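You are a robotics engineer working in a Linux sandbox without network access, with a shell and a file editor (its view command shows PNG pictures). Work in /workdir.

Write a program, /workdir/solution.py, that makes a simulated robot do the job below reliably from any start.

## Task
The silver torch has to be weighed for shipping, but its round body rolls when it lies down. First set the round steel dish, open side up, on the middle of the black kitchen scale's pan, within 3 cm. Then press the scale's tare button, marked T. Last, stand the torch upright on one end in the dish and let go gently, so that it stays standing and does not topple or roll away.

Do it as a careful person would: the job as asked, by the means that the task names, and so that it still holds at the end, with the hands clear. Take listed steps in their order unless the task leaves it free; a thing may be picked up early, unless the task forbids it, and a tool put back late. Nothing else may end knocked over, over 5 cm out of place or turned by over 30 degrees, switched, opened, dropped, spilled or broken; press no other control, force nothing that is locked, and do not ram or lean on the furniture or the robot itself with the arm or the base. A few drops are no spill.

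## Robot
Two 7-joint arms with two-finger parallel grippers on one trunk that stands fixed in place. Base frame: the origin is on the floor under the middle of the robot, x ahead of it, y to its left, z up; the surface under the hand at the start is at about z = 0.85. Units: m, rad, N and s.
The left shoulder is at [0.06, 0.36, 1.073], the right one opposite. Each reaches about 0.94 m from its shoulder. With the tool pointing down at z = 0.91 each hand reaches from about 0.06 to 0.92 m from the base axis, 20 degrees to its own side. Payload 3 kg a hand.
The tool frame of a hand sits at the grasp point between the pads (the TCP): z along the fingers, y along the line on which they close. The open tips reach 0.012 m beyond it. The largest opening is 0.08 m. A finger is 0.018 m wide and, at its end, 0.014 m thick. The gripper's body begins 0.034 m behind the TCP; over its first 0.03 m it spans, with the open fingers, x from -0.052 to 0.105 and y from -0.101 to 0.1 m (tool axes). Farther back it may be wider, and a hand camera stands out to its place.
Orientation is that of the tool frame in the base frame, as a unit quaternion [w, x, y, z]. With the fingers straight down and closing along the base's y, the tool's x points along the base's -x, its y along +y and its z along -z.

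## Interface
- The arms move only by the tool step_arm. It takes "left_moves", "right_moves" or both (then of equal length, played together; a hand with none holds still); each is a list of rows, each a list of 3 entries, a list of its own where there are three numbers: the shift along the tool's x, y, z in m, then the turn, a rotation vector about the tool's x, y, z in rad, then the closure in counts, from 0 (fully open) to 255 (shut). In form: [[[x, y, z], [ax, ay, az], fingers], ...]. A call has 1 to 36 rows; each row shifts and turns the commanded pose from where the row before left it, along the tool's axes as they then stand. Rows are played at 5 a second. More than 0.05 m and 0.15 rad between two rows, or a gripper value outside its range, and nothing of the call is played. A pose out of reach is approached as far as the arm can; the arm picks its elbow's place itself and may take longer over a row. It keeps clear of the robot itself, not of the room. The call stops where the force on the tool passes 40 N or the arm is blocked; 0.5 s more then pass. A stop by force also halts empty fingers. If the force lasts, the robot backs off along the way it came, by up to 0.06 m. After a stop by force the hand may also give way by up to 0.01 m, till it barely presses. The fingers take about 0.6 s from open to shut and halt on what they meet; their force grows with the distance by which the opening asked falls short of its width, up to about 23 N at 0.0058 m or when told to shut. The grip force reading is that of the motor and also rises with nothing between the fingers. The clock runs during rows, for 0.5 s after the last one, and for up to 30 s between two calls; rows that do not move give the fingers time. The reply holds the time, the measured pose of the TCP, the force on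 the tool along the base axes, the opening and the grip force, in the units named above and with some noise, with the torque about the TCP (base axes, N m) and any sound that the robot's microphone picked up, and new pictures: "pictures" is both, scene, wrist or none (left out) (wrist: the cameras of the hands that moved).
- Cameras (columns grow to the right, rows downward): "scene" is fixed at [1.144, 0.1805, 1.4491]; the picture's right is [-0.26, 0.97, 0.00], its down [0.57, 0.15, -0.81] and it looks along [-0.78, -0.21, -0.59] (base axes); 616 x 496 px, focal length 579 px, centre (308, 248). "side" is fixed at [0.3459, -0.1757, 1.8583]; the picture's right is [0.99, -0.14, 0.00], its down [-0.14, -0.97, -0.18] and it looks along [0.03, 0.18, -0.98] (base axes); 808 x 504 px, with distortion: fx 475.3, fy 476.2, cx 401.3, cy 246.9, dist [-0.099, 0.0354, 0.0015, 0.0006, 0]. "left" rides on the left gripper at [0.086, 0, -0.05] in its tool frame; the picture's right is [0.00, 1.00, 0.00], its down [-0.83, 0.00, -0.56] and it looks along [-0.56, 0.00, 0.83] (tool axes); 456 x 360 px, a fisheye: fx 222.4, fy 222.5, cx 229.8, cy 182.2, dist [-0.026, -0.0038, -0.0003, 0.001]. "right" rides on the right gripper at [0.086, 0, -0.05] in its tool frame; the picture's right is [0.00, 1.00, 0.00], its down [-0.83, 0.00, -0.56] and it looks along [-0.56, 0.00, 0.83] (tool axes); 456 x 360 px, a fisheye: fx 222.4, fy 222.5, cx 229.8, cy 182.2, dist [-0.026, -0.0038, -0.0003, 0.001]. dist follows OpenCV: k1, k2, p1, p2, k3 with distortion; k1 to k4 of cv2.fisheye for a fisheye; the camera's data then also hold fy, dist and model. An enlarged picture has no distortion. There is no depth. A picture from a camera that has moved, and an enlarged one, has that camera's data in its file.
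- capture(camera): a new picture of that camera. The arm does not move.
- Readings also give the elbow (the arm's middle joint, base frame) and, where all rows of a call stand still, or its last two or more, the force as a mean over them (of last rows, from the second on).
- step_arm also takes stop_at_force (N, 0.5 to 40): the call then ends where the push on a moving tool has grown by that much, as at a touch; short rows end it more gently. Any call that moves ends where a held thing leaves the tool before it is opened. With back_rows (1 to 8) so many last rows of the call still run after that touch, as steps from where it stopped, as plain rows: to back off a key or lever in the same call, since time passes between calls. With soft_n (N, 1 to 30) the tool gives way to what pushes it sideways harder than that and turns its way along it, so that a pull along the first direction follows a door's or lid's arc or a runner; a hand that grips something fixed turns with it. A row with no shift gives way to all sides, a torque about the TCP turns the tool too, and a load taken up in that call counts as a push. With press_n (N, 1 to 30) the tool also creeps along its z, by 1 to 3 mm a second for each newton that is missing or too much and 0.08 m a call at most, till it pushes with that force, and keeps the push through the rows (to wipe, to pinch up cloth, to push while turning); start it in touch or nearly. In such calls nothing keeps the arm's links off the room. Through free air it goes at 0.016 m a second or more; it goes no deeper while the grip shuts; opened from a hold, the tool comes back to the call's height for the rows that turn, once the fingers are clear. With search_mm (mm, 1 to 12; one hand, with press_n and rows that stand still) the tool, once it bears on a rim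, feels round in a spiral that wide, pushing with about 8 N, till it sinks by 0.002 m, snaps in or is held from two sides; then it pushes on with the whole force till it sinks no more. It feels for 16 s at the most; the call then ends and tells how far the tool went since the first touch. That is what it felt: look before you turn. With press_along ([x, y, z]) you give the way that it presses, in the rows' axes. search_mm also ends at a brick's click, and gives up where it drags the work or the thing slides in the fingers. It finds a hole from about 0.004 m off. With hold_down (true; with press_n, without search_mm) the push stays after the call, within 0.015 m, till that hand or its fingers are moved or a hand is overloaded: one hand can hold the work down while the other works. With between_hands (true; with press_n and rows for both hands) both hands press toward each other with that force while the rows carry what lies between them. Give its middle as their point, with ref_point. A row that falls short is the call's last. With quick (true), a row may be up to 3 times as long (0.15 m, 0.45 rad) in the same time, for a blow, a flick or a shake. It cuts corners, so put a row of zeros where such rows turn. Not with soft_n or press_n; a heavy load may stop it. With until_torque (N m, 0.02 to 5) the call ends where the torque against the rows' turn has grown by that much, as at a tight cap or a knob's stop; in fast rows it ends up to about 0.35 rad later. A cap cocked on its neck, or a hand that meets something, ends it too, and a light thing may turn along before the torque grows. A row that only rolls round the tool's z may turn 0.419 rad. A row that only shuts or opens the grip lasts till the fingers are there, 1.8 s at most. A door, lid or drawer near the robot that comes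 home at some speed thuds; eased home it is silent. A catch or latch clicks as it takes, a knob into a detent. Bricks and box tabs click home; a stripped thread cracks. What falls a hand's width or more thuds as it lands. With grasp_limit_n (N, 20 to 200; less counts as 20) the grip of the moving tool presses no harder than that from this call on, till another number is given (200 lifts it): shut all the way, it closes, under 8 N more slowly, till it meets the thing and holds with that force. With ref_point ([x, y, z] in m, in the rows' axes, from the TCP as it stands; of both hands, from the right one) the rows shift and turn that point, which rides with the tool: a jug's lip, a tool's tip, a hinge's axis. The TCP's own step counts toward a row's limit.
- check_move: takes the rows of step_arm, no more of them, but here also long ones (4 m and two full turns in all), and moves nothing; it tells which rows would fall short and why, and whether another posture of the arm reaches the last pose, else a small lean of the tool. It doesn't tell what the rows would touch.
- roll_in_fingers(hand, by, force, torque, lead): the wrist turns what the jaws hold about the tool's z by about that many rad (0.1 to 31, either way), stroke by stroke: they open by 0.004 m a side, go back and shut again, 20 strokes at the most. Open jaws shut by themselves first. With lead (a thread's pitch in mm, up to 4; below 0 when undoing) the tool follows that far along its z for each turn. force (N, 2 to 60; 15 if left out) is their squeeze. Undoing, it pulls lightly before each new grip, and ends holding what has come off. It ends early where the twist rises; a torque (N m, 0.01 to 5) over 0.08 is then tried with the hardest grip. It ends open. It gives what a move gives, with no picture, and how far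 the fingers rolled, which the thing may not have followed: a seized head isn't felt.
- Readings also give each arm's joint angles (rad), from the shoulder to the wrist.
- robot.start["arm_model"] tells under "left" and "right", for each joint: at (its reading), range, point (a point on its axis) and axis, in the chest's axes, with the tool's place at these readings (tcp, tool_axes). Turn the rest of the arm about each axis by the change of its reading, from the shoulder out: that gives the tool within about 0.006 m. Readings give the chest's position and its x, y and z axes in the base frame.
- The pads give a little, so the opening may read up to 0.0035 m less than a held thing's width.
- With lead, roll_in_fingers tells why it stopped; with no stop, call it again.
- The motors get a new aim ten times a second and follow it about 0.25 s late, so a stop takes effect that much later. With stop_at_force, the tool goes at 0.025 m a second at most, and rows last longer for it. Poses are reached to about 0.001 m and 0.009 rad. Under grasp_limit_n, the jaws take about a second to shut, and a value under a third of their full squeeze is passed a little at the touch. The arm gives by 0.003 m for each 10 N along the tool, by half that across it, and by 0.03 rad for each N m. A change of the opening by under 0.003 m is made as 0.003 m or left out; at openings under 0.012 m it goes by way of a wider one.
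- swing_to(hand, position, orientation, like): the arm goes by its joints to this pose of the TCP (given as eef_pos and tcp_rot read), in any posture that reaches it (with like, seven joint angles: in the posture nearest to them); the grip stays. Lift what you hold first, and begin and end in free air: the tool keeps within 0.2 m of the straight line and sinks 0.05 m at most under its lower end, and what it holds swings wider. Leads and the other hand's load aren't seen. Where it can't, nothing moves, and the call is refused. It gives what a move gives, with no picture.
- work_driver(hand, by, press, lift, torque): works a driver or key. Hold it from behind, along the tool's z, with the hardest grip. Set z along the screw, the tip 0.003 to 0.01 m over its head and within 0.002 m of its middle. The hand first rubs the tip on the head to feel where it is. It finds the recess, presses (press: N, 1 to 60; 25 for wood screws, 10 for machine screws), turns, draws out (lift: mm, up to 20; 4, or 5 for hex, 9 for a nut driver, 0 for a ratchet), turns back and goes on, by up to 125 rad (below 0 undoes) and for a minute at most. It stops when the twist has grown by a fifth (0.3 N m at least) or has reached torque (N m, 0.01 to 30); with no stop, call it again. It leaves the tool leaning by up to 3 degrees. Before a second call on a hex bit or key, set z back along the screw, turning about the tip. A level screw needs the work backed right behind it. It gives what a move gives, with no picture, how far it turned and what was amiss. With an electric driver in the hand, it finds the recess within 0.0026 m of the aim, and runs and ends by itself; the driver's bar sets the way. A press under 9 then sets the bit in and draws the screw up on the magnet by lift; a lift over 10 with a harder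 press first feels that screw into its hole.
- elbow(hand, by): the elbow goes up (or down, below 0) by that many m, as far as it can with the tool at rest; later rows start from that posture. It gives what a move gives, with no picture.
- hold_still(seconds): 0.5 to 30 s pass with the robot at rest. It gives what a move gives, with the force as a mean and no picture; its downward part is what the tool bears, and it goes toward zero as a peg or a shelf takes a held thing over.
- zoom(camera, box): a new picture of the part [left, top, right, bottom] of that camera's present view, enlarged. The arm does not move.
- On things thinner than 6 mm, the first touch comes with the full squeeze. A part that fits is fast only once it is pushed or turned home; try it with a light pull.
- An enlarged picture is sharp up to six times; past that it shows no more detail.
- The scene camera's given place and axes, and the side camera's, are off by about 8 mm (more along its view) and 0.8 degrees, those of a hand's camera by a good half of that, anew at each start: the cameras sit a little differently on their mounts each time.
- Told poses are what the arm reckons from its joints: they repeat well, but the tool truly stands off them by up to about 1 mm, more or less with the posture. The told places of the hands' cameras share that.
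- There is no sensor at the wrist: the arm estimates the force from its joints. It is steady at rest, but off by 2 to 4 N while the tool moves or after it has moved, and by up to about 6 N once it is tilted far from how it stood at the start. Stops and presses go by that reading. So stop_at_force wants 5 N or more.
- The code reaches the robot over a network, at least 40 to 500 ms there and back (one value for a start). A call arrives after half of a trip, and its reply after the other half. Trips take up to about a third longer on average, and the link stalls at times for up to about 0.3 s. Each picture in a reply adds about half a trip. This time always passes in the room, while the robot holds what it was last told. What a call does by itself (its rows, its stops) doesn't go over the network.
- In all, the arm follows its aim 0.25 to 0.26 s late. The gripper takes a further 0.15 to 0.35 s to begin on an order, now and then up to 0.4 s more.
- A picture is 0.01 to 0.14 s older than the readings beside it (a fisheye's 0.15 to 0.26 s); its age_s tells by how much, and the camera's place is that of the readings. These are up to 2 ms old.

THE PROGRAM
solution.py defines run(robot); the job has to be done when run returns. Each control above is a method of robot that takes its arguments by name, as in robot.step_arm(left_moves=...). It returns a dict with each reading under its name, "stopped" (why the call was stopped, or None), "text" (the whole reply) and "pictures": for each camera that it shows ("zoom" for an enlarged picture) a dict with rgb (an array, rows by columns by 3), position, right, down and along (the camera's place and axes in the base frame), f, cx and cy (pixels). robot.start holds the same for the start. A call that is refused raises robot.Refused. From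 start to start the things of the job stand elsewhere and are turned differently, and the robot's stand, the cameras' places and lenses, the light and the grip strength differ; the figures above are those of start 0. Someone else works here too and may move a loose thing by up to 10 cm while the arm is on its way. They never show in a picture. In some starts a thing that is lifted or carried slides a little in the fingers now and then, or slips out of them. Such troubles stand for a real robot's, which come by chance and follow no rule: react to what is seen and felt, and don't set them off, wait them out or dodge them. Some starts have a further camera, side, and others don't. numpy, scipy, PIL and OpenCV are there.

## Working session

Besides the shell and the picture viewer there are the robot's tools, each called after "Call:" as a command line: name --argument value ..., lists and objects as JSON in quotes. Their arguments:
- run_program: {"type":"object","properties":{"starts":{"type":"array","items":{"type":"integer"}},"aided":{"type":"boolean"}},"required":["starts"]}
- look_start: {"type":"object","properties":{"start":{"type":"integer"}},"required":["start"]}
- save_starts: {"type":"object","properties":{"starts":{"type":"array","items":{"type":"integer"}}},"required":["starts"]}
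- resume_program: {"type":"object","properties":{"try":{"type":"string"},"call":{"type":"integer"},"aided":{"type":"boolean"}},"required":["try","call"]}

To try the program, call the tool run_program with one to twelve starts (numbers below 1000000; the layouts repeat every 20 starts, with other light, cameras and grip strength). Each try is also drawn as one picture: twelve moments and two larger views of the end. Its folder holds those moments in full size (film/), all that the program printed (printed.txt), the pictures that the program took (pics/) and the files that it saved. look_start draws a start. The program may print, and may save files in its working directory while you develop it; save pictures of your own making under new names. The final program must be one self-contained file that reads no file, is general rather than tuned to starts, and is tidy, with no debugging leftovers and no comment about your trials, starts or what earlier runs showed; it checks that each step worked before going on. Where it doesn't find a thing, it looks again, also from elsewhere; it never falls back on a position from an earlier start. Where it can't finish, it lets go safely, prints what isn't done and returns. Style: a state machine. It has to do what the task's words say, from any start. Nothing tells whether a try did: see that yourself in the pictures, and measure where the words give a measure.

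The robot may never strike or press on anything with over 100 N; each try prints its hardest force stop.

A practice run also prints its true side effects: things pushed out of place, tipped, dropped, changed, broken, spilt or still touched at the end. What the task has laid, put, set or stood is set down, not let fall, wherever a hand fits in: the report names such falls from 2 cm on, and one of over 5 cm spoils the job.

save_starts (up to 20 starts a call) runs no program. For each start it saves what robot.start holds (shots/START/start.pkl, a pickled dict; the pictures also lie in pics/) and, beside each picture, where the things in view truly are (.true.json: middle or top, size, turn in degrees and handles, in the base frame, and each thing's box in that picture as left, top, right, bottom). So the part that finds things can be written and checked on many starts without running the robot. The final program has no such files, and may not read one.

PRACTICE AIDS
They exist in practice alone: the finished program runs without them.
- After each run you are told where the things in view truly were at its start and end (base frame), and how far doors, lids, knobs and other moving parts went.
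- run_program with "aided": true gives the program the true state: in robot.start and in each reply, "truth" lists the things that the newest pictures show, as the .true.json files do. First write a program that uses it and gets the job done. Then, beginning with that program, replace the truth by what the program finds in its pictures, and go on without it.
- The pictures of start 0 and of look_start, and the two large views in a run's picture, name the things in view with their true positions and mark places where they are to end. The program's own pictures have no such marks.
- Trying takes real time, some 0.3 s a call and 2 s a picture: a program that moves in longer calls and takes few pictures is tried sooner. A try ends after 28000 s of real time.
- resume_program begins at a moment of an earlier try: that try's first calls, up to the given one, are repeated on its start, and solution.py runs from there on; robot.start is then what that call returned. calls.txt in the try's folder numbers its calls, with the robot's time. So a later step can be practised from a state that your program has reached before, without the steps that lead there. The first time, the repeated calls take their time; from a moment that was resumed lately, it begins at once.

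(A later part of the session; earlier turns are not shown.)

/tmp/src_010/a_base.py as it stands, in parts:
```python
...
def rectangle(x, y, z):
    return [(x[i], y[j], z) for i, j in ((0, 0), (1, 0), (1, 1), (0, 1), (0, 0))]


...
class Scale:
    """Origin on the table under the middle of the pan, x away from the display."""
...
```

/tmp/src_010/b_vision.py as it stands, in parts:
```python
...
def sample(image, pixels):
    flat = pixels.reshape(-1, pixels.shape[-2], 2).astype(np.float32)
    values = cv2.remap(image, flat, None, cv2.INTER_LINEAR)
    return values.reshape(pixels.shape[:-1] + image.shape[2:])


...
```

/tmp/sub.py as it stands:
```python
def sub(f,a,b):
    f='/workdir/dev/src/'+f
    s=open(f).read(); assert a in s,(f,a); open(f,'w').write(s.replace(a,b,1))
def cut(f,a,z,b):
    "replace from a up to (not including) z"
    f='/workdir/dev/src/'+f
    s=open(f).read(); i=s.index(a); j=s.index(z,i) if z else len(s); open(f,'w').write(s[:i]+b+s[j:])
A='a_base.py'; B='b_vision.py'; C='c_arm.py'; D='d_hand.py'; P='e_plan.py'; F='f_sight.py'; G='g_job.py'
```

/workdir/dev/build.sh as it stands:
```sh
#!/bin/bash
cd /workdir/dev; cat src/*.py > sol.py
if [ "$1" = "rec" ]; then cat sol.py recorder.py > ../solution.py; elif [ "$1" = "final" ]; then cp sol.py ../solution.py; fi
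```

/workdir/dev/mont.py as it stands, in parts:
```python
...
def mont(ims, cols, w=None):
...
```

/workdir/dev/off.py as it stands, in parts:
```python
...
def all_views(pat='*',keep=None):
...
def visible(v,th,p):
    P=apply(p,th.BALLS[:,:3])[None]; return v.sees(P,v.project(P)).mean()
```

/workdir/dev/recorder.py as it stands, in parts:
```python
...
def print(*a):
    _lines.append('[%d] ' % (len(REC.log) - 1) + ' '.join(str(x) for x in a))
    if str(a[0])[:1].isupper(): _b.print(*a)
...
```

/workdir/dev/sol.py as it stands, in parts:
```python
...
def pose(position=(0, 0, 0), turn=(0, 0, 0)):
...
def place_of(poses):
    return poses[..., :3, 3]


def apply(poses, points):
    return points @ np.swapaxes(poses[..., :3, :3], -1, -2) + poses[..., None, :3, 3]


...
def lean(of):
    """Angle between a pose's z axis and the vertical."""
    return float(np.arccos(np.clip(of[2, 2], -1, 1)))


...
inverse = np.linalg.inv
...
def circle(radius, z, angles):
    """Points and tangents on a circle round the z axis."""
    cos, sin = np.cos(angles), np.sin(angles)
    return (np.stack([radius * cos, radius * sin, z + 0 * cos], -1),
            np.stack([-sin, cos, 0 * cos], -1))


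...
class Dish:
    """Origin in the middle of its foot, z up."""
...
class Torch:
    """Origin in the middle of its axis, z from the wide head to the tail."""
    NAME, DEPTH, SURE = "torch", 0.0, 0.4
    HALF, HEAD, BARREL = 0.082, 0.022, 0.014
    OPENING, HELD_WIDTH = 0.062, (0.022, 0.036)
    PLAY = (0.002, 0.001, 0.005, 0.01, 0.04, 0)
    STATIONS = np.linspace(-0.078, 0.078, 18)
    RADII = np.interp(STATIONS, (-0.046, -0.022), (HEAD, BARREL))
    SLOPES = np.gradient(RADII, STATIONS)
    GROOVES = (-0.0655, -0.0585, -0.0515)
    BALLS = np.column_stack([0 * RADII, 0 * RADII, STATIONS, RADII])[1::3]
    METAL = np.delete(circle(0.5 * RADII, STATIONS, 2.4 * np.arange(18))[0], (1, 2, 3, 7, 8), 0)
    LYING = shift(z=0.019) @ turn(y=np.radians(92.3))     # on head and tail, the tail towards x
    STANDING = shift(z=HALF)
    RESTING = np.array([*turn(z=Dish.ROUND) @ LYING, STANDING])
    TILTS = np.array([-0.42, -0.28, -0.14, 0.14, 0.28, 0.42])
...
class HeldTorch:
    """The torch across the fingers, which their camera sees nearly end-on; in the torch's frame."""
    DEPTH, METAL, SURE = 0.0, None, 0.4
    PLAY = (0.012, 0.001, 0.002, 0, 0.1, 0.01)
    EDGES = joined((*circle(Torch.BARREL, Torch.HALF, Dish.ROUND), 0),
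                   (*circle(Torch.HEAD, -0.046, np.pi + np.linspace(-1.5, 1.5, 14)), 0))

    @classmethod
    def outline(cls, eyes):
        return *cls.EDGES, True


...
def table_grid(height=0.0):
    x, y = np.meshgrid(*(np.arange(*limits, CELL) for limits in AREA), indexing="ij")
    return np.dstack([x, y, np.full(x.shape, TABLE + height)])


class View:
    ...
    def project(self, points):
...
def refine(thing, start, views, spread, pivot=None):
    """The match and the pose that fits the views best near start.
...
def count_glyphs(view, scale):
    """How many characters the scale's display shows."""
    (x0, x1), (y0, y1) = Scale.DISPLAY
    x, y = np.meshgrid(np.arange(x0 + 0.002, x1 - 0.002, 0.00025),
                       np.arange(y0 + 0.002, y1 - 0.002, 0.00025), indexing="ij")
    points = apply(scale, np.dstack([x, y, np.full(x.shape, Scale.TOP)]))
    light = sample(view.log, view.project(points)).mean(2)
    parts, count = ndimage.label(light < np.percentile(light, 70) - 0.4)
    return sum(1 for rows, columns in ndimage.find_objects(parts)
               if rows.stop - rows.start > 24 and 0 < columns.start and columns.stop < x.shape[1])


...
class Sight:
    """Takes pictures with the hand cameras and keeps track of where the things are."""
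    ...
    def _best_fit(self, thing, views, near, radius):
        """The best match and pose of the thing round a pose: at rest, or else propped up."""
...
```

View /tmp/x.png

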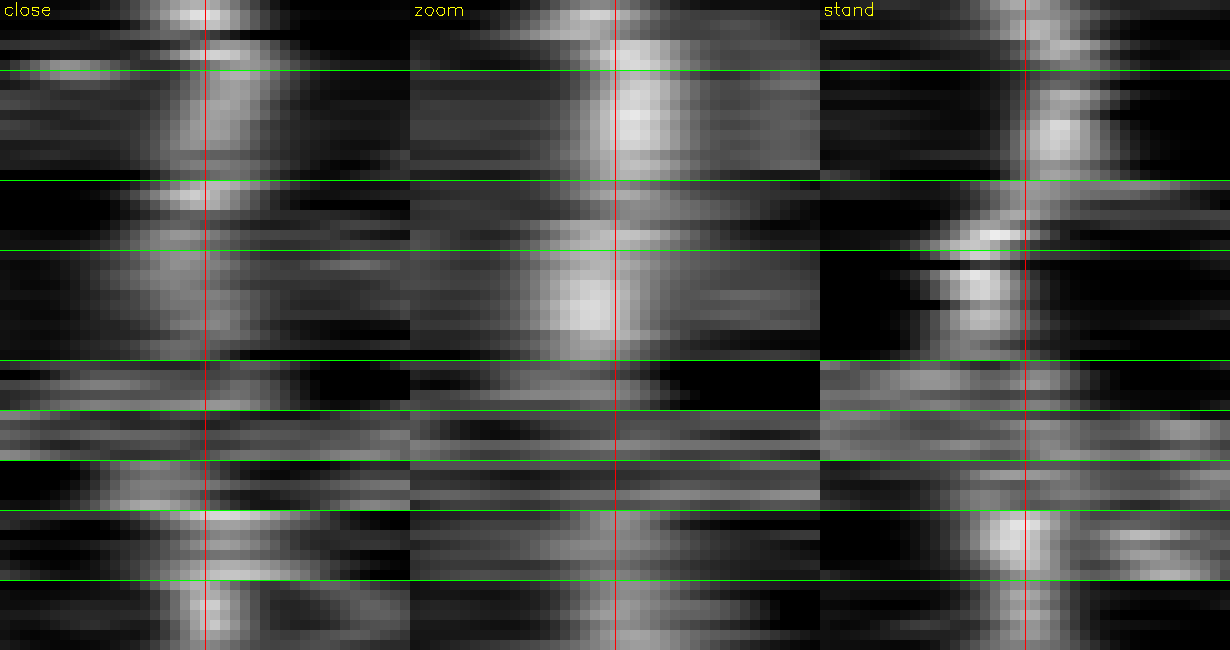

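```bash
cd /workdir/dev; PYTHONPATH=/tmp python - <<'E'
from sub import *
sub(A,"0.082, 0.022, 0.014","0.082, 0.0217, 0.0147")
sub(A,"circle(Torch.BARREL, Torch.HALF, Dish.ROUND)","circle(0.014, Torch.HALF, Dish.ROUND)")
sub(A,"(-0.046, -0.022), (HEAD, BARREL)","(-0.046, -0.021), (HEAD, BARREL)")
sub(B,"    parts, count = ndimage.label(light < np.percentile(light, 70) - 0.4)\n    return sum(1 for rows, columns in ndimage.find_objects(parts)",
"    ink, ground = np.percentile(light, (5, 70))\n    parts = ndimage.label(light < ground - max(0.5 * (ground - ink), 0.08))[0]\n    return sum(1 for rows, columns in ndimage.find_objects(parts)")
E
./build.sh; cat > /tmp/ev.py <<'E'
import sys; sys.path.insert(0,'/workdir/dev')
from off import *
import sol
sol.print=lambda *a:None
S=Sight.__new__(Sight); o=[]; cnt=0; part=int(sys.argv[1])
for n,k,v,tp in all_views('*'):
    if len(tp)<3: continue
    t=tp[Torch]; vis=visible(v,Torch,t); near=np.linalg.norm(v.eye-place_of(t)); S.places=tp
    if part==0 and vis==1 and (k=='zoom' or near<0.25) and (lean(t)>1.5 or lean(t)<.01):
        lab='stand' if lean(t)<.01 else 'hover' if k!='zoom' else 'zoom'; at=t
    elif part==1 and vis==0 and k=='zoom' and n>'009':
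        g=table_grid().reshape(1,-1,3); px=v.project(g)[0]; at=pose(g[0,np.linalg.norm(px-228,axis=1).argmin()]); lab='false'
        cnt+=1
        if cnt%2: continue
    else: continue
    s,p=S._best_fit(Torch,[v],at,0.06); e=inverse(t)@p
    o.append((lab,n,s,*np.abs(place_of(e)),lean(e)))
for lab in ('hover','zoom','stand','false'):
    X=np.array([x[2:] for x in o if x[0]==lab])
    if len(X): print('  ',lab,len(X),'score',np.percentile(X[:,0],[0,10,50,90,100]).round(2),*(() if lab=='false' else ('err med',(np.median(X[:,1:],0)*1000).round(),'p90',(np.percentile(X[:,1:],90,axis=0)*1000).round(),'max',(X[:,1:].max(0)*1000).round(),'bad',[x[1][4:] for x in o if x[0]==lab and (x[-1]>0.3 or max(x[3:6])>0.02)][:8])))
E
cat > /tmp/g.py <<'E'
import sys; sys.path.insert(0,'/workdir/dev')
from off import *
import collections
R=collections.defaultdict(list)
for n,k,v,tp in all_views('*',lambda n,k,e,tp:k=='zoom'):
    if Scale not in tp: continue
    c=apply(tp[Scale],np.array([[-0.104,0,0.018]])); 
    if np.linalg.norm(v.project(c)-228)<40 and v.camera['f']/np.linalg.norm(c-v.eye)>3500:
        p=refine(Scale,tp[Scale],[v],(0.002,0.002,0,0,0,0.005))[1]; R[n.split(':')[0]].append(count_glyphs(v,p))
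for k in R: print(k,R[k])
E
(python /tmp/ev.py 0 > /tmp/o1 2>&1 &  (python /tmp/ev.py 1; python /tmp/g.py) > /tmp/o2 2>&1; wait); cat /tmp/o1 /tmp/o2
```

```text
   hover 21 score [0.41 0.45 0.55 0.62 0.65] err med [0. 0. 2. 9.] p90 [ 3.  2.  3. 25.] max [ 7.  3.  4. 89.] bad []
   zoom 59 score [0.34 0.44 0.58 0.71 0.75] err med [0. 2. 2. 9.] p90 [ 0.  4.  6. 28.] max [ 17.  22.   8. 419.] bad ['start41:8']
   stand 52 score [0.44 0.47 0.58 0.67 0.74] err med [1. 3. 0. 0.] p90 [4. 4. 0. 0.] max [ 8.  5.  5. 64.] bad []
   false 117 score [0.04 0.07 0.15 0.21 0.32]
008_start41 [2, 4, 2, 2, 2, 2, 2, 2, 2, 2, 2, 2]
008_start45 [2, 4, 2]
009_start40 [2, 2, 4, 2, 2, 2]
009_start42 [4, 4]
009_start43 [2, 2, 4, 2]
010_start44 [2, 4, 2, 4]
010_start47 [2, 0, 0, 2, 0, 2, 4]
010_start49 [2, 4, 2, 4]
010_start50 [2, 4, 2, 4]
010_start51 [2, 2, 4, 2, 4]
```

```bash
cd /workdir/dev; cat > /tmp/g.py <<'E'
import sys; sys.path.insert(0,'/workdir/dev')
from off import *
ims=[]
for n,k,v,tp in all_views('010_start4[78]',lambda n,k,e,tp:k=='zoom'):
    if Scale not in tp: continue
    c=apply(tp[Scale],np.array([[-0.104,0,0.018]])); 
    if np.linalg.norm(v.project(c)-228)<70 and v.camera['f']/np.linalg.norm(c-v.eye)>3000:
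        s,p=refine(Scale,tp[Scale],[v],(0.002,0.002,0,0,0,0.005))
        (x0, x1), (y0, y1) = Scale.DISPLAY
        x, y = np.meshgrid(np.arange(x0 - 0.004, x1 + 0.004, 0.00025), np.arange(y0 - 0.004, y1 + 0.004, 0.00025), indexing="ij")
        im=sample(v.rgb,v.project(apply(p, np.dstack([x, y, np.full(x.shape, Scale.TOP)]))))[::-1,::-1,::-1].copy()
        cv2.rectangle(im,(24,24),(im.shape[1]-24,im.shape[0]-24),(0,0,255))
        cv2.putText(im,'%s %d %.2f'%(n[9:],count_glyphs(v,p),s),(2,14),0,0.5,(0,255,255)); ims.append(im)
cv2.imwrite('/tmp/x.png',mont(ims,4))
E
python /tmp/g.py
```

```text
(no output)
```

View /tmp/x.png

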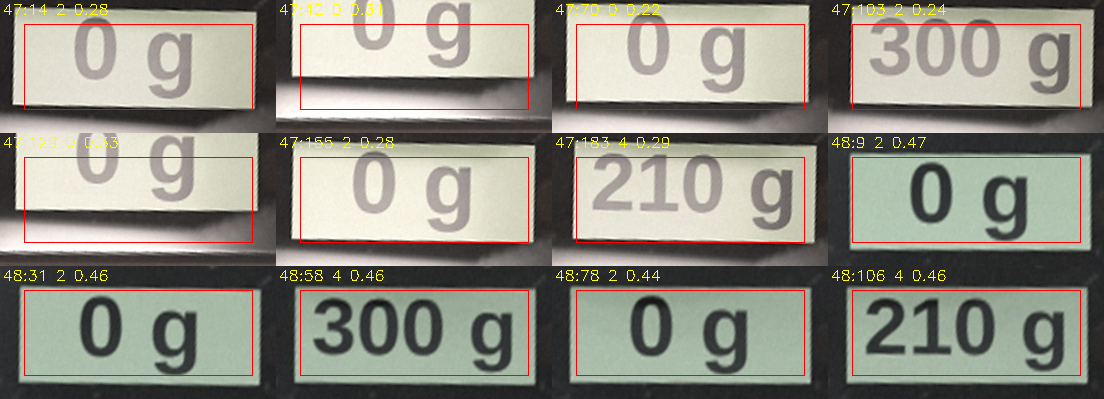

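```bash
cd /workdir/dev; ls; wc -l src/*.py; cat build.sh; cat src/a_base.py src/b_vision.py
```

```text
__pycache__
build.sh
cam.py
collect.py
kin.py
m1.png
m2.png
m3.png
mont.py
mounts.pkl
off.py
recorder.py
sol.py
src
stats.py
summ.py
xlib.py
  241 src/a_base.py
  266 src/b_vision.py
   70 src/c_arm.py
   94 src/d_hand.py
  115 src/e_plan.py
  126 src/f_sight.py
  223 src/g_job.py
 1135 total
#!/bin/bash
cd /workdir/dev; cat src/*.py > sol.py
if [ "$1" = "rec" ]; then cat sol.py recorder.py > ../solution.py; elif [ "$1" = "final" ]; then cp sol.py ../solution.py; fi
"""Set the steel dish on the kitchen scale, tare the scale, and stand the torch in the dish.

The things are found by fitting their outlines to the edges in the pictures. Arm moves are
rehearsed on a model of the arm against a map of what stands on the table. A state machine
(class Job) runs the steps, checks each one, and looks again when a thing has moved or slipped.

A pose is a 4 x 4 matrix in the base frame; most functions also take stacks of poses.
"""
import collections
import itertools

import cv2
import numpy as np
from scipy import ndimage
from scipy.spatial.transform import Rotation

TABLE = 0.85                              # height of the table top
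AREA = ((0.16, 1.0), (-0.68, 0.68))       # x and y range in which things are sought
CELL = 0.01                               # step of the grids over that area
CRUISE = TABLE + 0.3                      # height at which empty hands travel


class Trouble(Exception):
    """A step did not go as planned."""


# ---------------------------------------------------------------------------- poses

def pose(position=(0, 0, 0), turn=(0, 0, 0)):
    position, turn = np.broadcast_arrays(np.array(position, float), np.array(turn, float))
    result = np.tile(np.eye(4), position.shape[:-1] + (1, 1))
    result[..., :3, :3] = Rotation.from_rotvec(turn.reshape(-1, 3).copy()).as_matrix().reshape(
        turn.shape + (3,))
    result[..., :3, 3] = position
    return result


def shift(x=0.0, y=0.0, z=0.0):
    return pose(np.stack(np.broadcast_arrays(x, y, z), -1))


def turn(x=0.0, y=0.0, z=0.0):
    return pose(turn=np.stack(np.broadcast_arrays(x, y, z), -1))


def rotvec(poses):
    matrices = poses[..., :3, :3]
    return Rotation.from_matrix(matrices.reshape(-1, 3, 3)).as_rotvec().reshape(matrices.shape[:-1])


def place_of(poses):
    return poses[..., :3, 3]


def apply(poses, points):
    return points @ np.swapaxes(poses[..., :3, :3], -1, -2) + poses[..., None, :3, 3]


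def placed(poses, balls):
    """Balls (x, y, z, radius) carried along by poses."""
    centres = apply(poses, balls[:, :3])
    return np.concatenate([centres, np.broadcast_to(balls[:, 3:], centres[..., :1].shape)], -1)


def at_height(poses, z):
    return shift(z=z - poses[..., 2, 3]) @ poses


def distance(a, b):
    """Distance between two poses as seen from above."""
    return float(np.linalg.norm((place_of(a) - place_of(b))[:2]))


def heading(vector):
    return float(np.arctan2(vector[1], vector[0]))


def lean(of):
    """Angle between a pose's z axis and the vertical."""
    return float(np.arccos(np.clip(of[2, 2], -1, 1)))


def between(a, b, count):
    """count poses in even steps from a (left out) to b, along a new first axis."""
    a, b = np.broadcast_arrays(a, b)
    share = (np.arange(1, count + 1) / count).reshape((-1,) + (1,) * (a.ndim - 1))
    steps = a @ pose(turn=share * rotvec(inverse(a) @ b))
    steps[..., :3, 3] = place_of(a) + share * (place_of(b) - place_of(a))
    return steps


inverse = np.linalg.inv
DOWN = turn(y=np.pi)                      # fingers straight down, camera towards the robot
HOVER = shift(z=-0.11)                    # from a grip back to where the hand looks at the thing


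# ---------------------------------------------------------------------------- the things
# An outline is a set of edge points with their tangents and contrasts. Seen from outside, it runs
# anticlockwise; a contrast of 1 says that it is brighter outside, -1 darker, and 0 says nothing.

def circle(radius, z, angles):
    """Points and tangents on a circle round the z axis."""
    cos, sin = np.cos(angles), np.sin(angles)
    return (np.stack([radius * cos, radius * sin, z + 0 * cos], -1),
            np.stack([-sin, cos, 0 * cos], -1))


def polyline(corners, step, margin=0.0):
    """Points and tangents along straight lines, keeping a margin from the corners."""
    points, tangents = [], []
    for a, b in itertools.pairwise(np.array(corners, float)):
        length = np.linalg.norm(b - a)
        for along in np.arange(margin + step / 2, length - margin, step):
            points.append(a + (b - a) * along / length)
            tangents.append((b - a) / length)
    return np.array(points), np.array(tangents)


def rectangle(x, y, z):
    return [(x[i], y[j], z) for i, j in ((0, 0), (1, 0), (1, 1), (0, 1), (0, 0))]


def joined(*parts):
    """An outline from parts of the form (points, tangents, contrast)."""
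    points, tangents, contrasts = zip(*parts)
    members = np.repeat(np.eye(len(parts)), [part.shape[-2] for part in points], axis=0)
    return np.concatenate(points, -2), np.concatenate(tangents, -2), members @ contrasts, members


class Dish:
    """Origin in the middle of its foot, z up."""
    NAME, DEPTH, SURE = "dish", 0.003, 0.42
    RIM, HEIGHT, FLOOR_RADIUS, FLOOR = 0.074, 0.042, 0.063, 0.014
    WALL_SLOPE = np.radians(18)
    OPENING, HELD_WIDTH = 0.04, (0.001, 0.012)
    PLAY = (0.006, 0.002, 0.004, 0.03, 0.12, 0.02)    # in the fingers, along and about the tool's axes
    ROUND = np.linspace(0, 2 * np.pi, 36, endpoint=False)
    EDGES = joined((*circle(RIM, HEIGHT, ROUND), 0), (*circle(FLOOR_RADIUS, FLOOR, ROUND), -1))
    BALLS = np.array([(*point, 0.021) for point in circle(0.055, 0.021, ROUND[::3])[0]])
    METAL = circle(0.035, FLOOR, ROUND[::6])[0]
    RESTING = pose()[None]
    PROPPED = turn(z=ROUND[::3]) @ shift(z=0.012) @ turn(y=0.2)

    @classmethod
    def outline(cls, eyes):
        """The outline as seen from each of the eyes (in the own frame), and which points show."""
        points = cls.EDGES[0]
        sight = eyes[:, None] - points
        at_rim = points + sight * (cls.HEIGHT - points[:, 2:]) / np.maximum(sight[..., 2:], 1e-3)
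        clear = np.linalg.norm(at_rim[..., :2], axis=-1) < cls.RIM - 0.004
        return *cls.EDGES, clear | (points[:, 2] == cls.HEIGHT)


class Scale:
    """Origin on the table under the middle of the pan, x away from the display."""
    NAME, DEPTH, SURE = "scale", 0.002, 0.5
    TOP, OPENING = 0.018, 0.0
    BODY = ((-0.128, 0.092), (-0.085, 0.085))
    DISPLAY = ((-0.1165, -0.0915), (-0.0305, 0.0305))
    BUTTON = (-0.104, -0.056, 0.021)
    EDGES = joined((*polyline(rectangle(*BODY, TOP), 0.014, 0.02), 1),
                   (*polyline(rectangle(*DISPLAY, TOP), 0.005, 0.002), -1))
    METAL = None
    BALLS = np.array([(x, y, 0, 0.04) for x in np.linspace(-0.095, 0.06, 5) for y in (-0.05, 0, 0.05)])
    RESTING = turn(z=np.radians(np.arange(0, 360, 8)))
    PROPPED = None

    @classmethod
    def covers(cls, place, points):
        """Which points lie over the scale."""
        low, high = np.transpose(cls.BODY)
        local = apply(inverse(place), points)[..., :2]
        return ((low < local) & (local < high)).all(-1)

    @classmethod
    def outline(cls, eyes):
        return *cls.EDGES, True


class Torch:
    """Origin in the middle of its axis, z from the wide head to the tail."""
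    NAME, DEPTH, SURE = "torch", 0.0, 0.4
    HALF, HEAD, BARREL = 0.082, 0.0217, 0.0147
    OPENING, HELD_WIDTH = 0.062, (0.022, 0.036)
    PLAY = (0.002, 0.001, 0.005, 0.01, 0.04, 0)
    STATIONS = np.linspace(-0.078, 0.078, 18)
    RADII = np.interp(STATIONS, (-0.046, -0.021), (HEAD, BARREL))
    SLOPES = np.gradient(RADII, STATIONS)
    GROOVES = (-0.0655, -0.0585, -0.0515)
    BALLS = np.column_stack([0 * RADII, 0 * RADII, STATIONS, RADII])[1::3]
    METAL = np.delete(circle(0.5 * RADII, STATIONS, 2.4 * np.arange(18))[0], (1, 2, 3, 7, 8), 0)
    LYING = shift(z=0.019) @ turn(y=np.radians(92.3))     # on head and tail, the tail towards x
    STANDING = shift(z=HALF)
    RESTING = np.array([*turn(z=Dish.ROUND) @ LYING, STANDING])
    TILTS = np.array([-0.42, -0.28, -0.14, 0.14, 0.28, 0.42])
    PROPPED = np.concatenate(turn(z=Dish.ROUND[:, None]) @ shift(z=0.018 + HALF * abs(TILTS))
                             @ turn(y=np.pi / 2 + TILTS))

    @classmethod
    def outline(cls, eyes):
        facing = np.arctan2(eyes[:, 1:2], eyes[:, :1])
        away = np.hypot(eyes[:, 1:2], eyes[:, :1]) + 1e-6
        graze = np.arccos(np.clip((cls.RADII + cls.SLOPES * (eyes[:, 2:] - cls.STATIONS)) / away,
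                                  -1, 1))
        parts = []
        for side in (1, -1):
            points = circle(cls.RADII, cls.STATIONS, facing + side * graze)[0]
            tangents = circle(cls.SLOPES, 1.0, facing + side * graze)[0]
            parts += [(points[:, span], tangents[:, span], 0) for span in np.s_[:7, 7:]]
        arc = facing + np.linspace(-0.9, 0.9, 7)
        parts.append((*circle(cls.HEAD, np.repeat(cls.GROOVES, 5), np.tile(arc[:, 1:-1], 3)), 0))
        for end, radius in ((-cls.HALF, cls.HEAD), (cls.HALF, cls.BARREL)):
            face_seen = eyes[:, 2:] / end > 1
            parts.append((*circle(radius - 0.001, end, arc + np.pi * face_seen), 0))
        return *joined(*parts), True


class HeldTorch:
    """The torch across the fingers, which their camera sees nearly end-on; in the torch's frame."""
    DEPTH, METAL, SURE = 0.0, None, 0.4
    PLAY = (0.012, 0.001, 0.002, 0, 0.1, 0.01)
    EDGES = joined((*circle(0.014, Torch.HALF, Dish.ROUND), 0),
                   (*circle(Torch.HEAD, -0.046, np.pi + np.linspace(-1.5, 1.5, 14)), 0))

    @classmethod
    def outline(cls, eyes):
        return *cls.EDGES, True


class Fingers:
    """The open fingers as their own hand's camera sees them, in the tool frame."""
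    DEPTH, METAL = 0.0, None
    BACK = ((9, 68, -32), (9, 68.5, -21.5), (9, 55.5, -5.5), (9, 55.5, 10), (9, 40, 10))    # mm
    PAD = ((9, 50.8, 10), (9, 50.8, -5.5), (-9, 50, -5.5))
    FRONT = ((-9, 42, -5.5), (-9, 50, -5.5), (-9, 57, -20.5))
    EDGES = joined(*[(*polyline(np.multiply(line, (0.001, 0.001 * side, 0.001)), 0.002), dark * side)
                     for line, dark in ((BACK, 0), (PAD, -1), (FRONT, 0)) for side in (1, -1)])

    @classmethod
    def outline(cls, eyes):
        return *cls.EDGES, True


# ---------------------------------------------------------------------------- seeing

def edge_field(rgb):
    """Thin edges as unit vectors of twice their normal's angle, so that the sign drops out."""
    image = cv2.GaussianBlur(rgb.astype(np.float32), (0, 0), 0.9)
    dx, dy = (cv2.Sobel(image, cv2.CV_32F, *order) / 8 for order in ((1, 0), (0, 1)))
    strongest = (dx * dx + dy * dy).argmax(2)[..., None]
    dx, dy = (np.take_along_axis(d, strongest, 2)[..., 0] for d in (dx, dy))
    ridge = cv2.Canny((16 * dx).astype(np.int16), (16 * dy).astype(np.int16), 40, 64,
                      L2gradient=True) > 0
    weight = ridge / (dx * dx + dy * dy + np.float32(4 ** 2))
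    return np.dstack([(dx * dx - dy * dy) * weight, 2 * dx * dy * weight])


def widened(field, sigma):
    field = cv2.GaussianBlur(field, (0, 0), sigma) * np.float32(sigma * np.sqrt(2 * np.pi))
    return field / np.maximum(1, np.hypot(field[..., :1], field[..., 1:]))


def sample(image, pixels):
    flat = pixels.reshape(-1, pixels.shape[-2], 2).astype(np.float32)
    values = cv2.remap(image, flat, None, cv2.INTER_LINEAR)
    return values.reshape(pixels.shape[:-1] + image.shape[2:])


def table_grid(height=0.0):
    x, y = np.meshgrid(*(np.arange(*limits, CELL) for limits in AREA), indexing="ij")
    return np.dstack([x, y, np.full(x.shape, TABLE + height)])


class View:
    """A picture with its camera, and with the parts of it that the robot's own arms hide."""

    def __init__(self, picture, balls, correction=np.eye(4)):
        self.camera = picture
        self.rgb = np.ascontiguousarray(picture["rgb"])
        self.log = np.log(self.rgb.astype(np.float32) + 16)
        self.eye = apply(correction, np.array([picture["position"]], float))[0]
        self.axes = [picture[key] for key in ("right", "down", "along")] @ correction[:3, :3].T
        self.edges = edge_field(self.rgb)
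        self.free_range = self._free_range(balls)
        self._fields = {}
        self.bare, self.metal = self._materials()

    def project(self, points):
        camera = self.camera
        x, y, z = np.moveaxis((points - self.eye) @ self.axes.T, -1, 0)
        across = np.hypot(x, y) + 1e-9
        k = camera.get("dist")
        if camera.get("model") == "fisheye":
            angle = np.minimum(np.arctan2(across, z), 1.7)
            radius = angle * np.polyval([*k[::-1], 1], angle * angle)
        else:
            radius = np.minimum(across / np.maximum(z, 1e-3), 3)
            if k is not None:
                radius = radius * np.polyval([k[4], k[1], k[0], 1], np.minimum(radius ** 2, 1.5))
        return np.stack([camera["cx"] + camera["f"] * radius * x / across,
                         camera["cy"] + camera.get("fy", camera["f"]) * radius * y / across], -1)

    def _free_range(self, balls):
        """For each pixel, how far its ray runs before it meets the robot."""
        free = np.full(self.rgb.shape[:2], 9, np.float32)
        ranges = np.linalg.norm(balls[:, :3] - self.eye, axis=1)
        ring = circle(1, 0, np.linspace(0, 2 * np.pi, 16, endpoint=False))[0]
        for index in np.argsort(-ranges):
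            centre, radius, reach = balls[index, :3], balls[index, 3], ranges[index]
            sight = (centre - self.eye) / reach
            if reach > 1.2 * radius and sight @ self.axes[2] > 0.2:
                across = np.linalg.svd(sight[None])[2][1:]
                rim = centre + ring[:, :2] @ across * radius / np.sqrt(1 - (radius / reach) ** 2)
                cv2.fillConvexPoly(free, np.rint(self.project(rim)).astype(np.int32), float(reach))
        if self.camera.get("model") == "fisheye":
            rows, columns = np.indices(free.shape)
            off_centre = np.hypot(columns - free.shape[1] / 2, rows - free.shape[0] / 2)
            free[off_centre > 0.485 * free.shape[1]] = 0
        return cv2.erode(free, np.ones((5, 5)), borderType=cv2.BORDER_CONSTANT, borderValue=0)

    def sees(self, points, pixels):
        return sample(self.free_range, pixels) > np.linalg.norm(points - self.eye, axis=-1)

    def _materials(self):
        """Masks of the pixels that look like the bare table top, and like bright grey metal."""
        smooth = cv2.GaussianBlur(self.log, (0, 0), 1.0)
        light = smooth.mean(2)
        tint = smooth - light[..., None]
        grid = table_grid()
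        pixels = self.project(grid)
        seen = self.sees(grid, pixels)
        if not seen.any():
            return np.zeros((2,) + light.shape, np.float32)
        levels = sample(light, pixels)
        level = np.percentile(levels[seen], 85)
        tint = tint - np.median(sample(tint, pixels)[seen & (levels > level - 0.25)], 0)
        off_colour = np.abs(tint).max(2)
        rough = cv2.GaussianBlur(np.abs(light - cv2.GaussianBlur(light, (0, 0), 2.0)), (0, 0), 1.5)
        alike = np.uint8((light > level - 0.35) & (off_colour < 0.06))
        bare = cv2.morphologyEx(alike & (rough < 0.008), cv2.MORPH_OPEN, np.ones((7, 7)))
        for _ in range(6):
            bare = cv2.dilate(bare, None) & alike
        letter = np.ones((3, 3) if self.camera.get("model") == "fisheye" else (7, 7))
        printed = cv2.dilate(cv2.morphologyEx(light, cv2.MORPH_BLACKHAT, letter), letter) > 0.3
        return np.float32(bare), np.float32((light > level - 0.9) & (off_colour < 0.11) & ~printed)

    def _blurred(self, level):
        if level not in self._fields:
            sigma = 2 ** (level / 2)
            light = cv2.GaussianBlur(2 * self.log.mean(2), (0, 0), 0.8 * sigma)
            self._fields[level] = widened(self.edges, sigma), light
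        return self._fields[level]

    def support(self, thing, poses, slack):
        """For each pose: the summed fit of its outline to the picture, and the share in view."""
        eyes = apply(inverse(poses), self.eye[None])[:, 0]
        points, tangents, contrasts, members, shown = thing.outline(eyes)
        places = apply(poses, points)
        pixels = self.project(places)
        dx, dy = np.moveaxis(self.project(apply(poses, points + 1e-4 * tangents)) - pixels, -1, 0)
        outward = np.stack([-dy, dx], -1) / (np.hypot(dx, dy)[..., None] + 1e-12)
        zoom = self.camera["f"] / np.linalg.norm(places - self.eye, axis=-1, keepdims=True)
        level = int(np.clip(np.rint(2 * np.log2(slack * np.median(zoom[:, 0]))), 0, 8))
        edges, light = self._blurred(level)
        reach = np.maximum(thing.DEPTH * zoom, 1 + 2 ** (level / 2))
        edge, (u, v) = sample(edges, pixels), np.moveaxis(outward, -1, 0)
        on_edge = np.maximum(edge[..., 0] * (u * u - v * v) + edge[..., 1] * 2 * u * v, -0.3)
        rise = sample(light, pixels + reach * outward) - sample(light, pixels - reach * outward)
        fit = np.where(contrasts, (on_edge + np.tanh(contrasts * rise)) / 2, on_edge)
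        if thing.METAL is not None:
            metal = sample(self.metal, self.project(apply(poses, thing.METAL)))
            fit = fit * np.minimum(metal.mean(1, keepdims=True) / 0.8, 1) ** 3
        weights = shown * self.sees(places, pixels) * (zoom[:, :1, 0] > 370)
        sizes = np.maximum(np.broadcast_to(shown, fit.shape) @ members, 1)
        return (fit * weights) @ members / sizes, weights @ members / sizes


def match(thing, poses, views, slack=0.001):
    """How well the outline fits the views: about 1 at best, and low if any part of it is missing."""
    fit, share = np.sum([view.support(thing, poses.reshape(-1, 4, 4), slack) for view in views], 0)
    parts = np.maximum(fit / np.maximum(share, 0.75), 0)
    return (np.exp(np.log(parts + 0.1).mean(1)) - 0.1).reshape(poses.shape[:-2])


def refine(thing, start, views, spread, pivot=None):
    """The match and the pose that fits the views best near start.

    spread says how far it may shift along and turn about the axes of pivot, or the base's.
    """
    random = np.random.default_rng(0)
    pivot = pose(place_of(start)) if pivot is None else pivot

    def varied(steps):
        return pivot @ pose(steps[..., :3], steps[..., 3:]) @ inverse(pivot) @ start

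    mean, steps = np.zeros(6), random.normal(size=(400, 6)) * spread
    for slack in (0.004, 0.003, 0.003, 0.002, 0.002, 0.0015, 0.001, 0.001, 0.0007):
        steps[0] = mean
        best = steps[np.argsort(-match(thing, varied(steps), views, slack))[:20]]
        mean = best.mean(0)
        steps = (mean + 0.3 * random.normal(size=(160, 20)) @ (best - mean)
                 + 0.06 * random.normal(size=(160, 6)) * spread)
    return float(match(thing, varied(mean), views)), varied(mean)


def search(thing, poses, views, spread, count, apart):
    """Try all the poses roughly and the likeliest ones closely; fits, the best one first.

    Of poses that differ by less than apart (in their axes, in their places), only one is tried.
    """
    batches = np.array_split(poses, len(poses) // 4000 + 1)
    scores = np.concatenate([match(thing, batch, views, 0.005) for batch in batches])
    fits = []
    for _ in range(count):
        best = poses[scores.argmax()]
        fits.append(refine(thing, best, views, spread))
        alike = np.abs(poses - best)[:, :3].max(1) < np.repeat(apart, (3, 1))
        scores[alike.all(1)] = -np.inf
    return sorted(fits, key=lambda fit: -fit[0])


def mount_correction(picture, tool):
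    """How a hand camera truly sits, in the tool frame: found from its view of the open fingers."""
    offsets = np.array(list(itertools.product(np.arange(-0.021, 0.022, 0.003), repeat=3)))
    views = [View(picture, np.zeros((0, 4)))]
    poses = tool @ pose(offsets)
    start = poses[match(Fingers, poses, views, 0.0015).argmax()]
    score, seen = refine(Fingers, start, views, (0.002, 0.002, 0.002, 0.008, 0, 0), start)
    return score, inverse(seen) @ tool


def count_glyphs(view, scale):
    """How many characters the scale's display shows."""
    (x0, x1), (y0, y1) = Scale.DISPLAY
    x, y = np.meshgrid(np.arange(x0 + 0.002, x1 - 0.002, 0.00025),
                       np.arange(y0 + 0.002, y1 - 0.002, 0.00025), indexing="ij")
    points = apply(scale, np.dstack([x, y, np.full(x.shape, Scale.TOP)]))
    light = sample(view.log, view.project(points)).mean(2)
    ink, ground = np.percentile(light, (5, 70))
    parts = ndimage.label(light < ground - max(0.5 * (ground - ink), 0.08))[0]
    return sum(1 for rows, columns in ndimage.find_objects(parts)
               if rows.stop - rows.start > 24 and 0 < columns.start and columns.stop < x.shape[1])


class Room:
    """What stands on the table: a block of cells, carved by each ray that ends on the bare top."""
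    CELLS = np.stack([table_grid(height) for height in np.arange(CELL / 2, 0.26, CELL)], 2)

    def __init__(self):
        self.carvings = collections.deque(maxlen=10)

    def carve(self, view):
        pixels = view.project(self.CELLS)
        seen = view.sees(self.CELLS, pixels)
        self.carvings.append((seen, seen & (sample(view.bare, pixels) > 0.5)))

    def relief(self):
        """Mask of the table top, and an upper bound for the heights of what stands on it."""
        seen, free = np.any(self.carvings, 0)
        parts = ndimage.label(free[..., 0])[0]
        top = np.uint8(parts == 1 + np.bincount(parts.ravel(), minlength=2)[1:].argmax())
        if not top.any():
            raise Trouble("the table is not in view")
        top = cv2.fillConvexPoly(top, cv2.convexHull(cv2.findNonZero(top)), 1) > 0
        return top, CELL * np.cumprod(seen & ~free, 2).sum(2) * ndimage.binary_erosion(top)


def signed_distance(inside):
    return CELL * (ndimage.distance_transform_edt(inside) - ndimage.distance_transform_edt(~inside)
                   + 0.5 - inside)


class Obstacles:
    """Distances to the clutter, to the table and its edge, and to the things that are not held."""

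    def __init__(self, room, places, handled, other_arm):
        grid, (top, heights) = table_grid(), room.relief()
        for thing, place in places.items():
            balls = placed(place, thing.BALLS)
            apart = np.linalg.norm(grid[:, :, None, :2] - balls[:, :2], axis=-1) - balls[:, 3]
            heights[apart.min(2) < 0.025] = 0
        heights[Scale.covers(places[Scale], grid)] = Scale.TOP
        self.clutter = signed_distance(Room.CELLS[..., 2] > TABLE + heights[..., None])
        self.inset = signed_distance(top)
        self.dish = places[Dish] if handled is not Dish else shift(z=-1)
        self.balls = other_arm
        if handled is not Torch:
            self.balls = np.vstack([other_arm, placed(places[Torch], Torch.BALLS)])

    @staticmethod
    def _look_up(field, points):
        cells = (points - Room.CELLS[0, 0, 0])[..., :field.ndim] / CELL
        return ndimage.map_coordinates(field, np.moveaxis(cells, -1, 0), order=1, mode="nearest")

    def gaps(self, balls):
        centres = balls[..., :3]
        above_map = np.maximum(centres[..., 2] - Room.CELLS[0, 0, -1, 2], 0)
        x, y, z = np.moveaxis(apply(inverse(self.dish), centres), -1, 0)
        squares = ((centres ** 2).sum(-1)[..., None] - 2 * centres @ self.balls[:, :3].T
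                   + (self.balls[:, :3] ** 2).sum(1))
        return np.min([self._look_up(self.clutter, centres) + above_map,
                       centres[..., 2] - TABLE,
                       np.hypot(np.hypot(x, y) - Dish.RIM, np.maximum(z - Dish.HEIGHT, 0)),
                       (np.sqrt(np.abs(squares)) - self.balls[:, 3]).min(-1)], 0) - balls[..., 3]

    def edge_distance(self, points):
        return self._look_up(self.inset, points)
```

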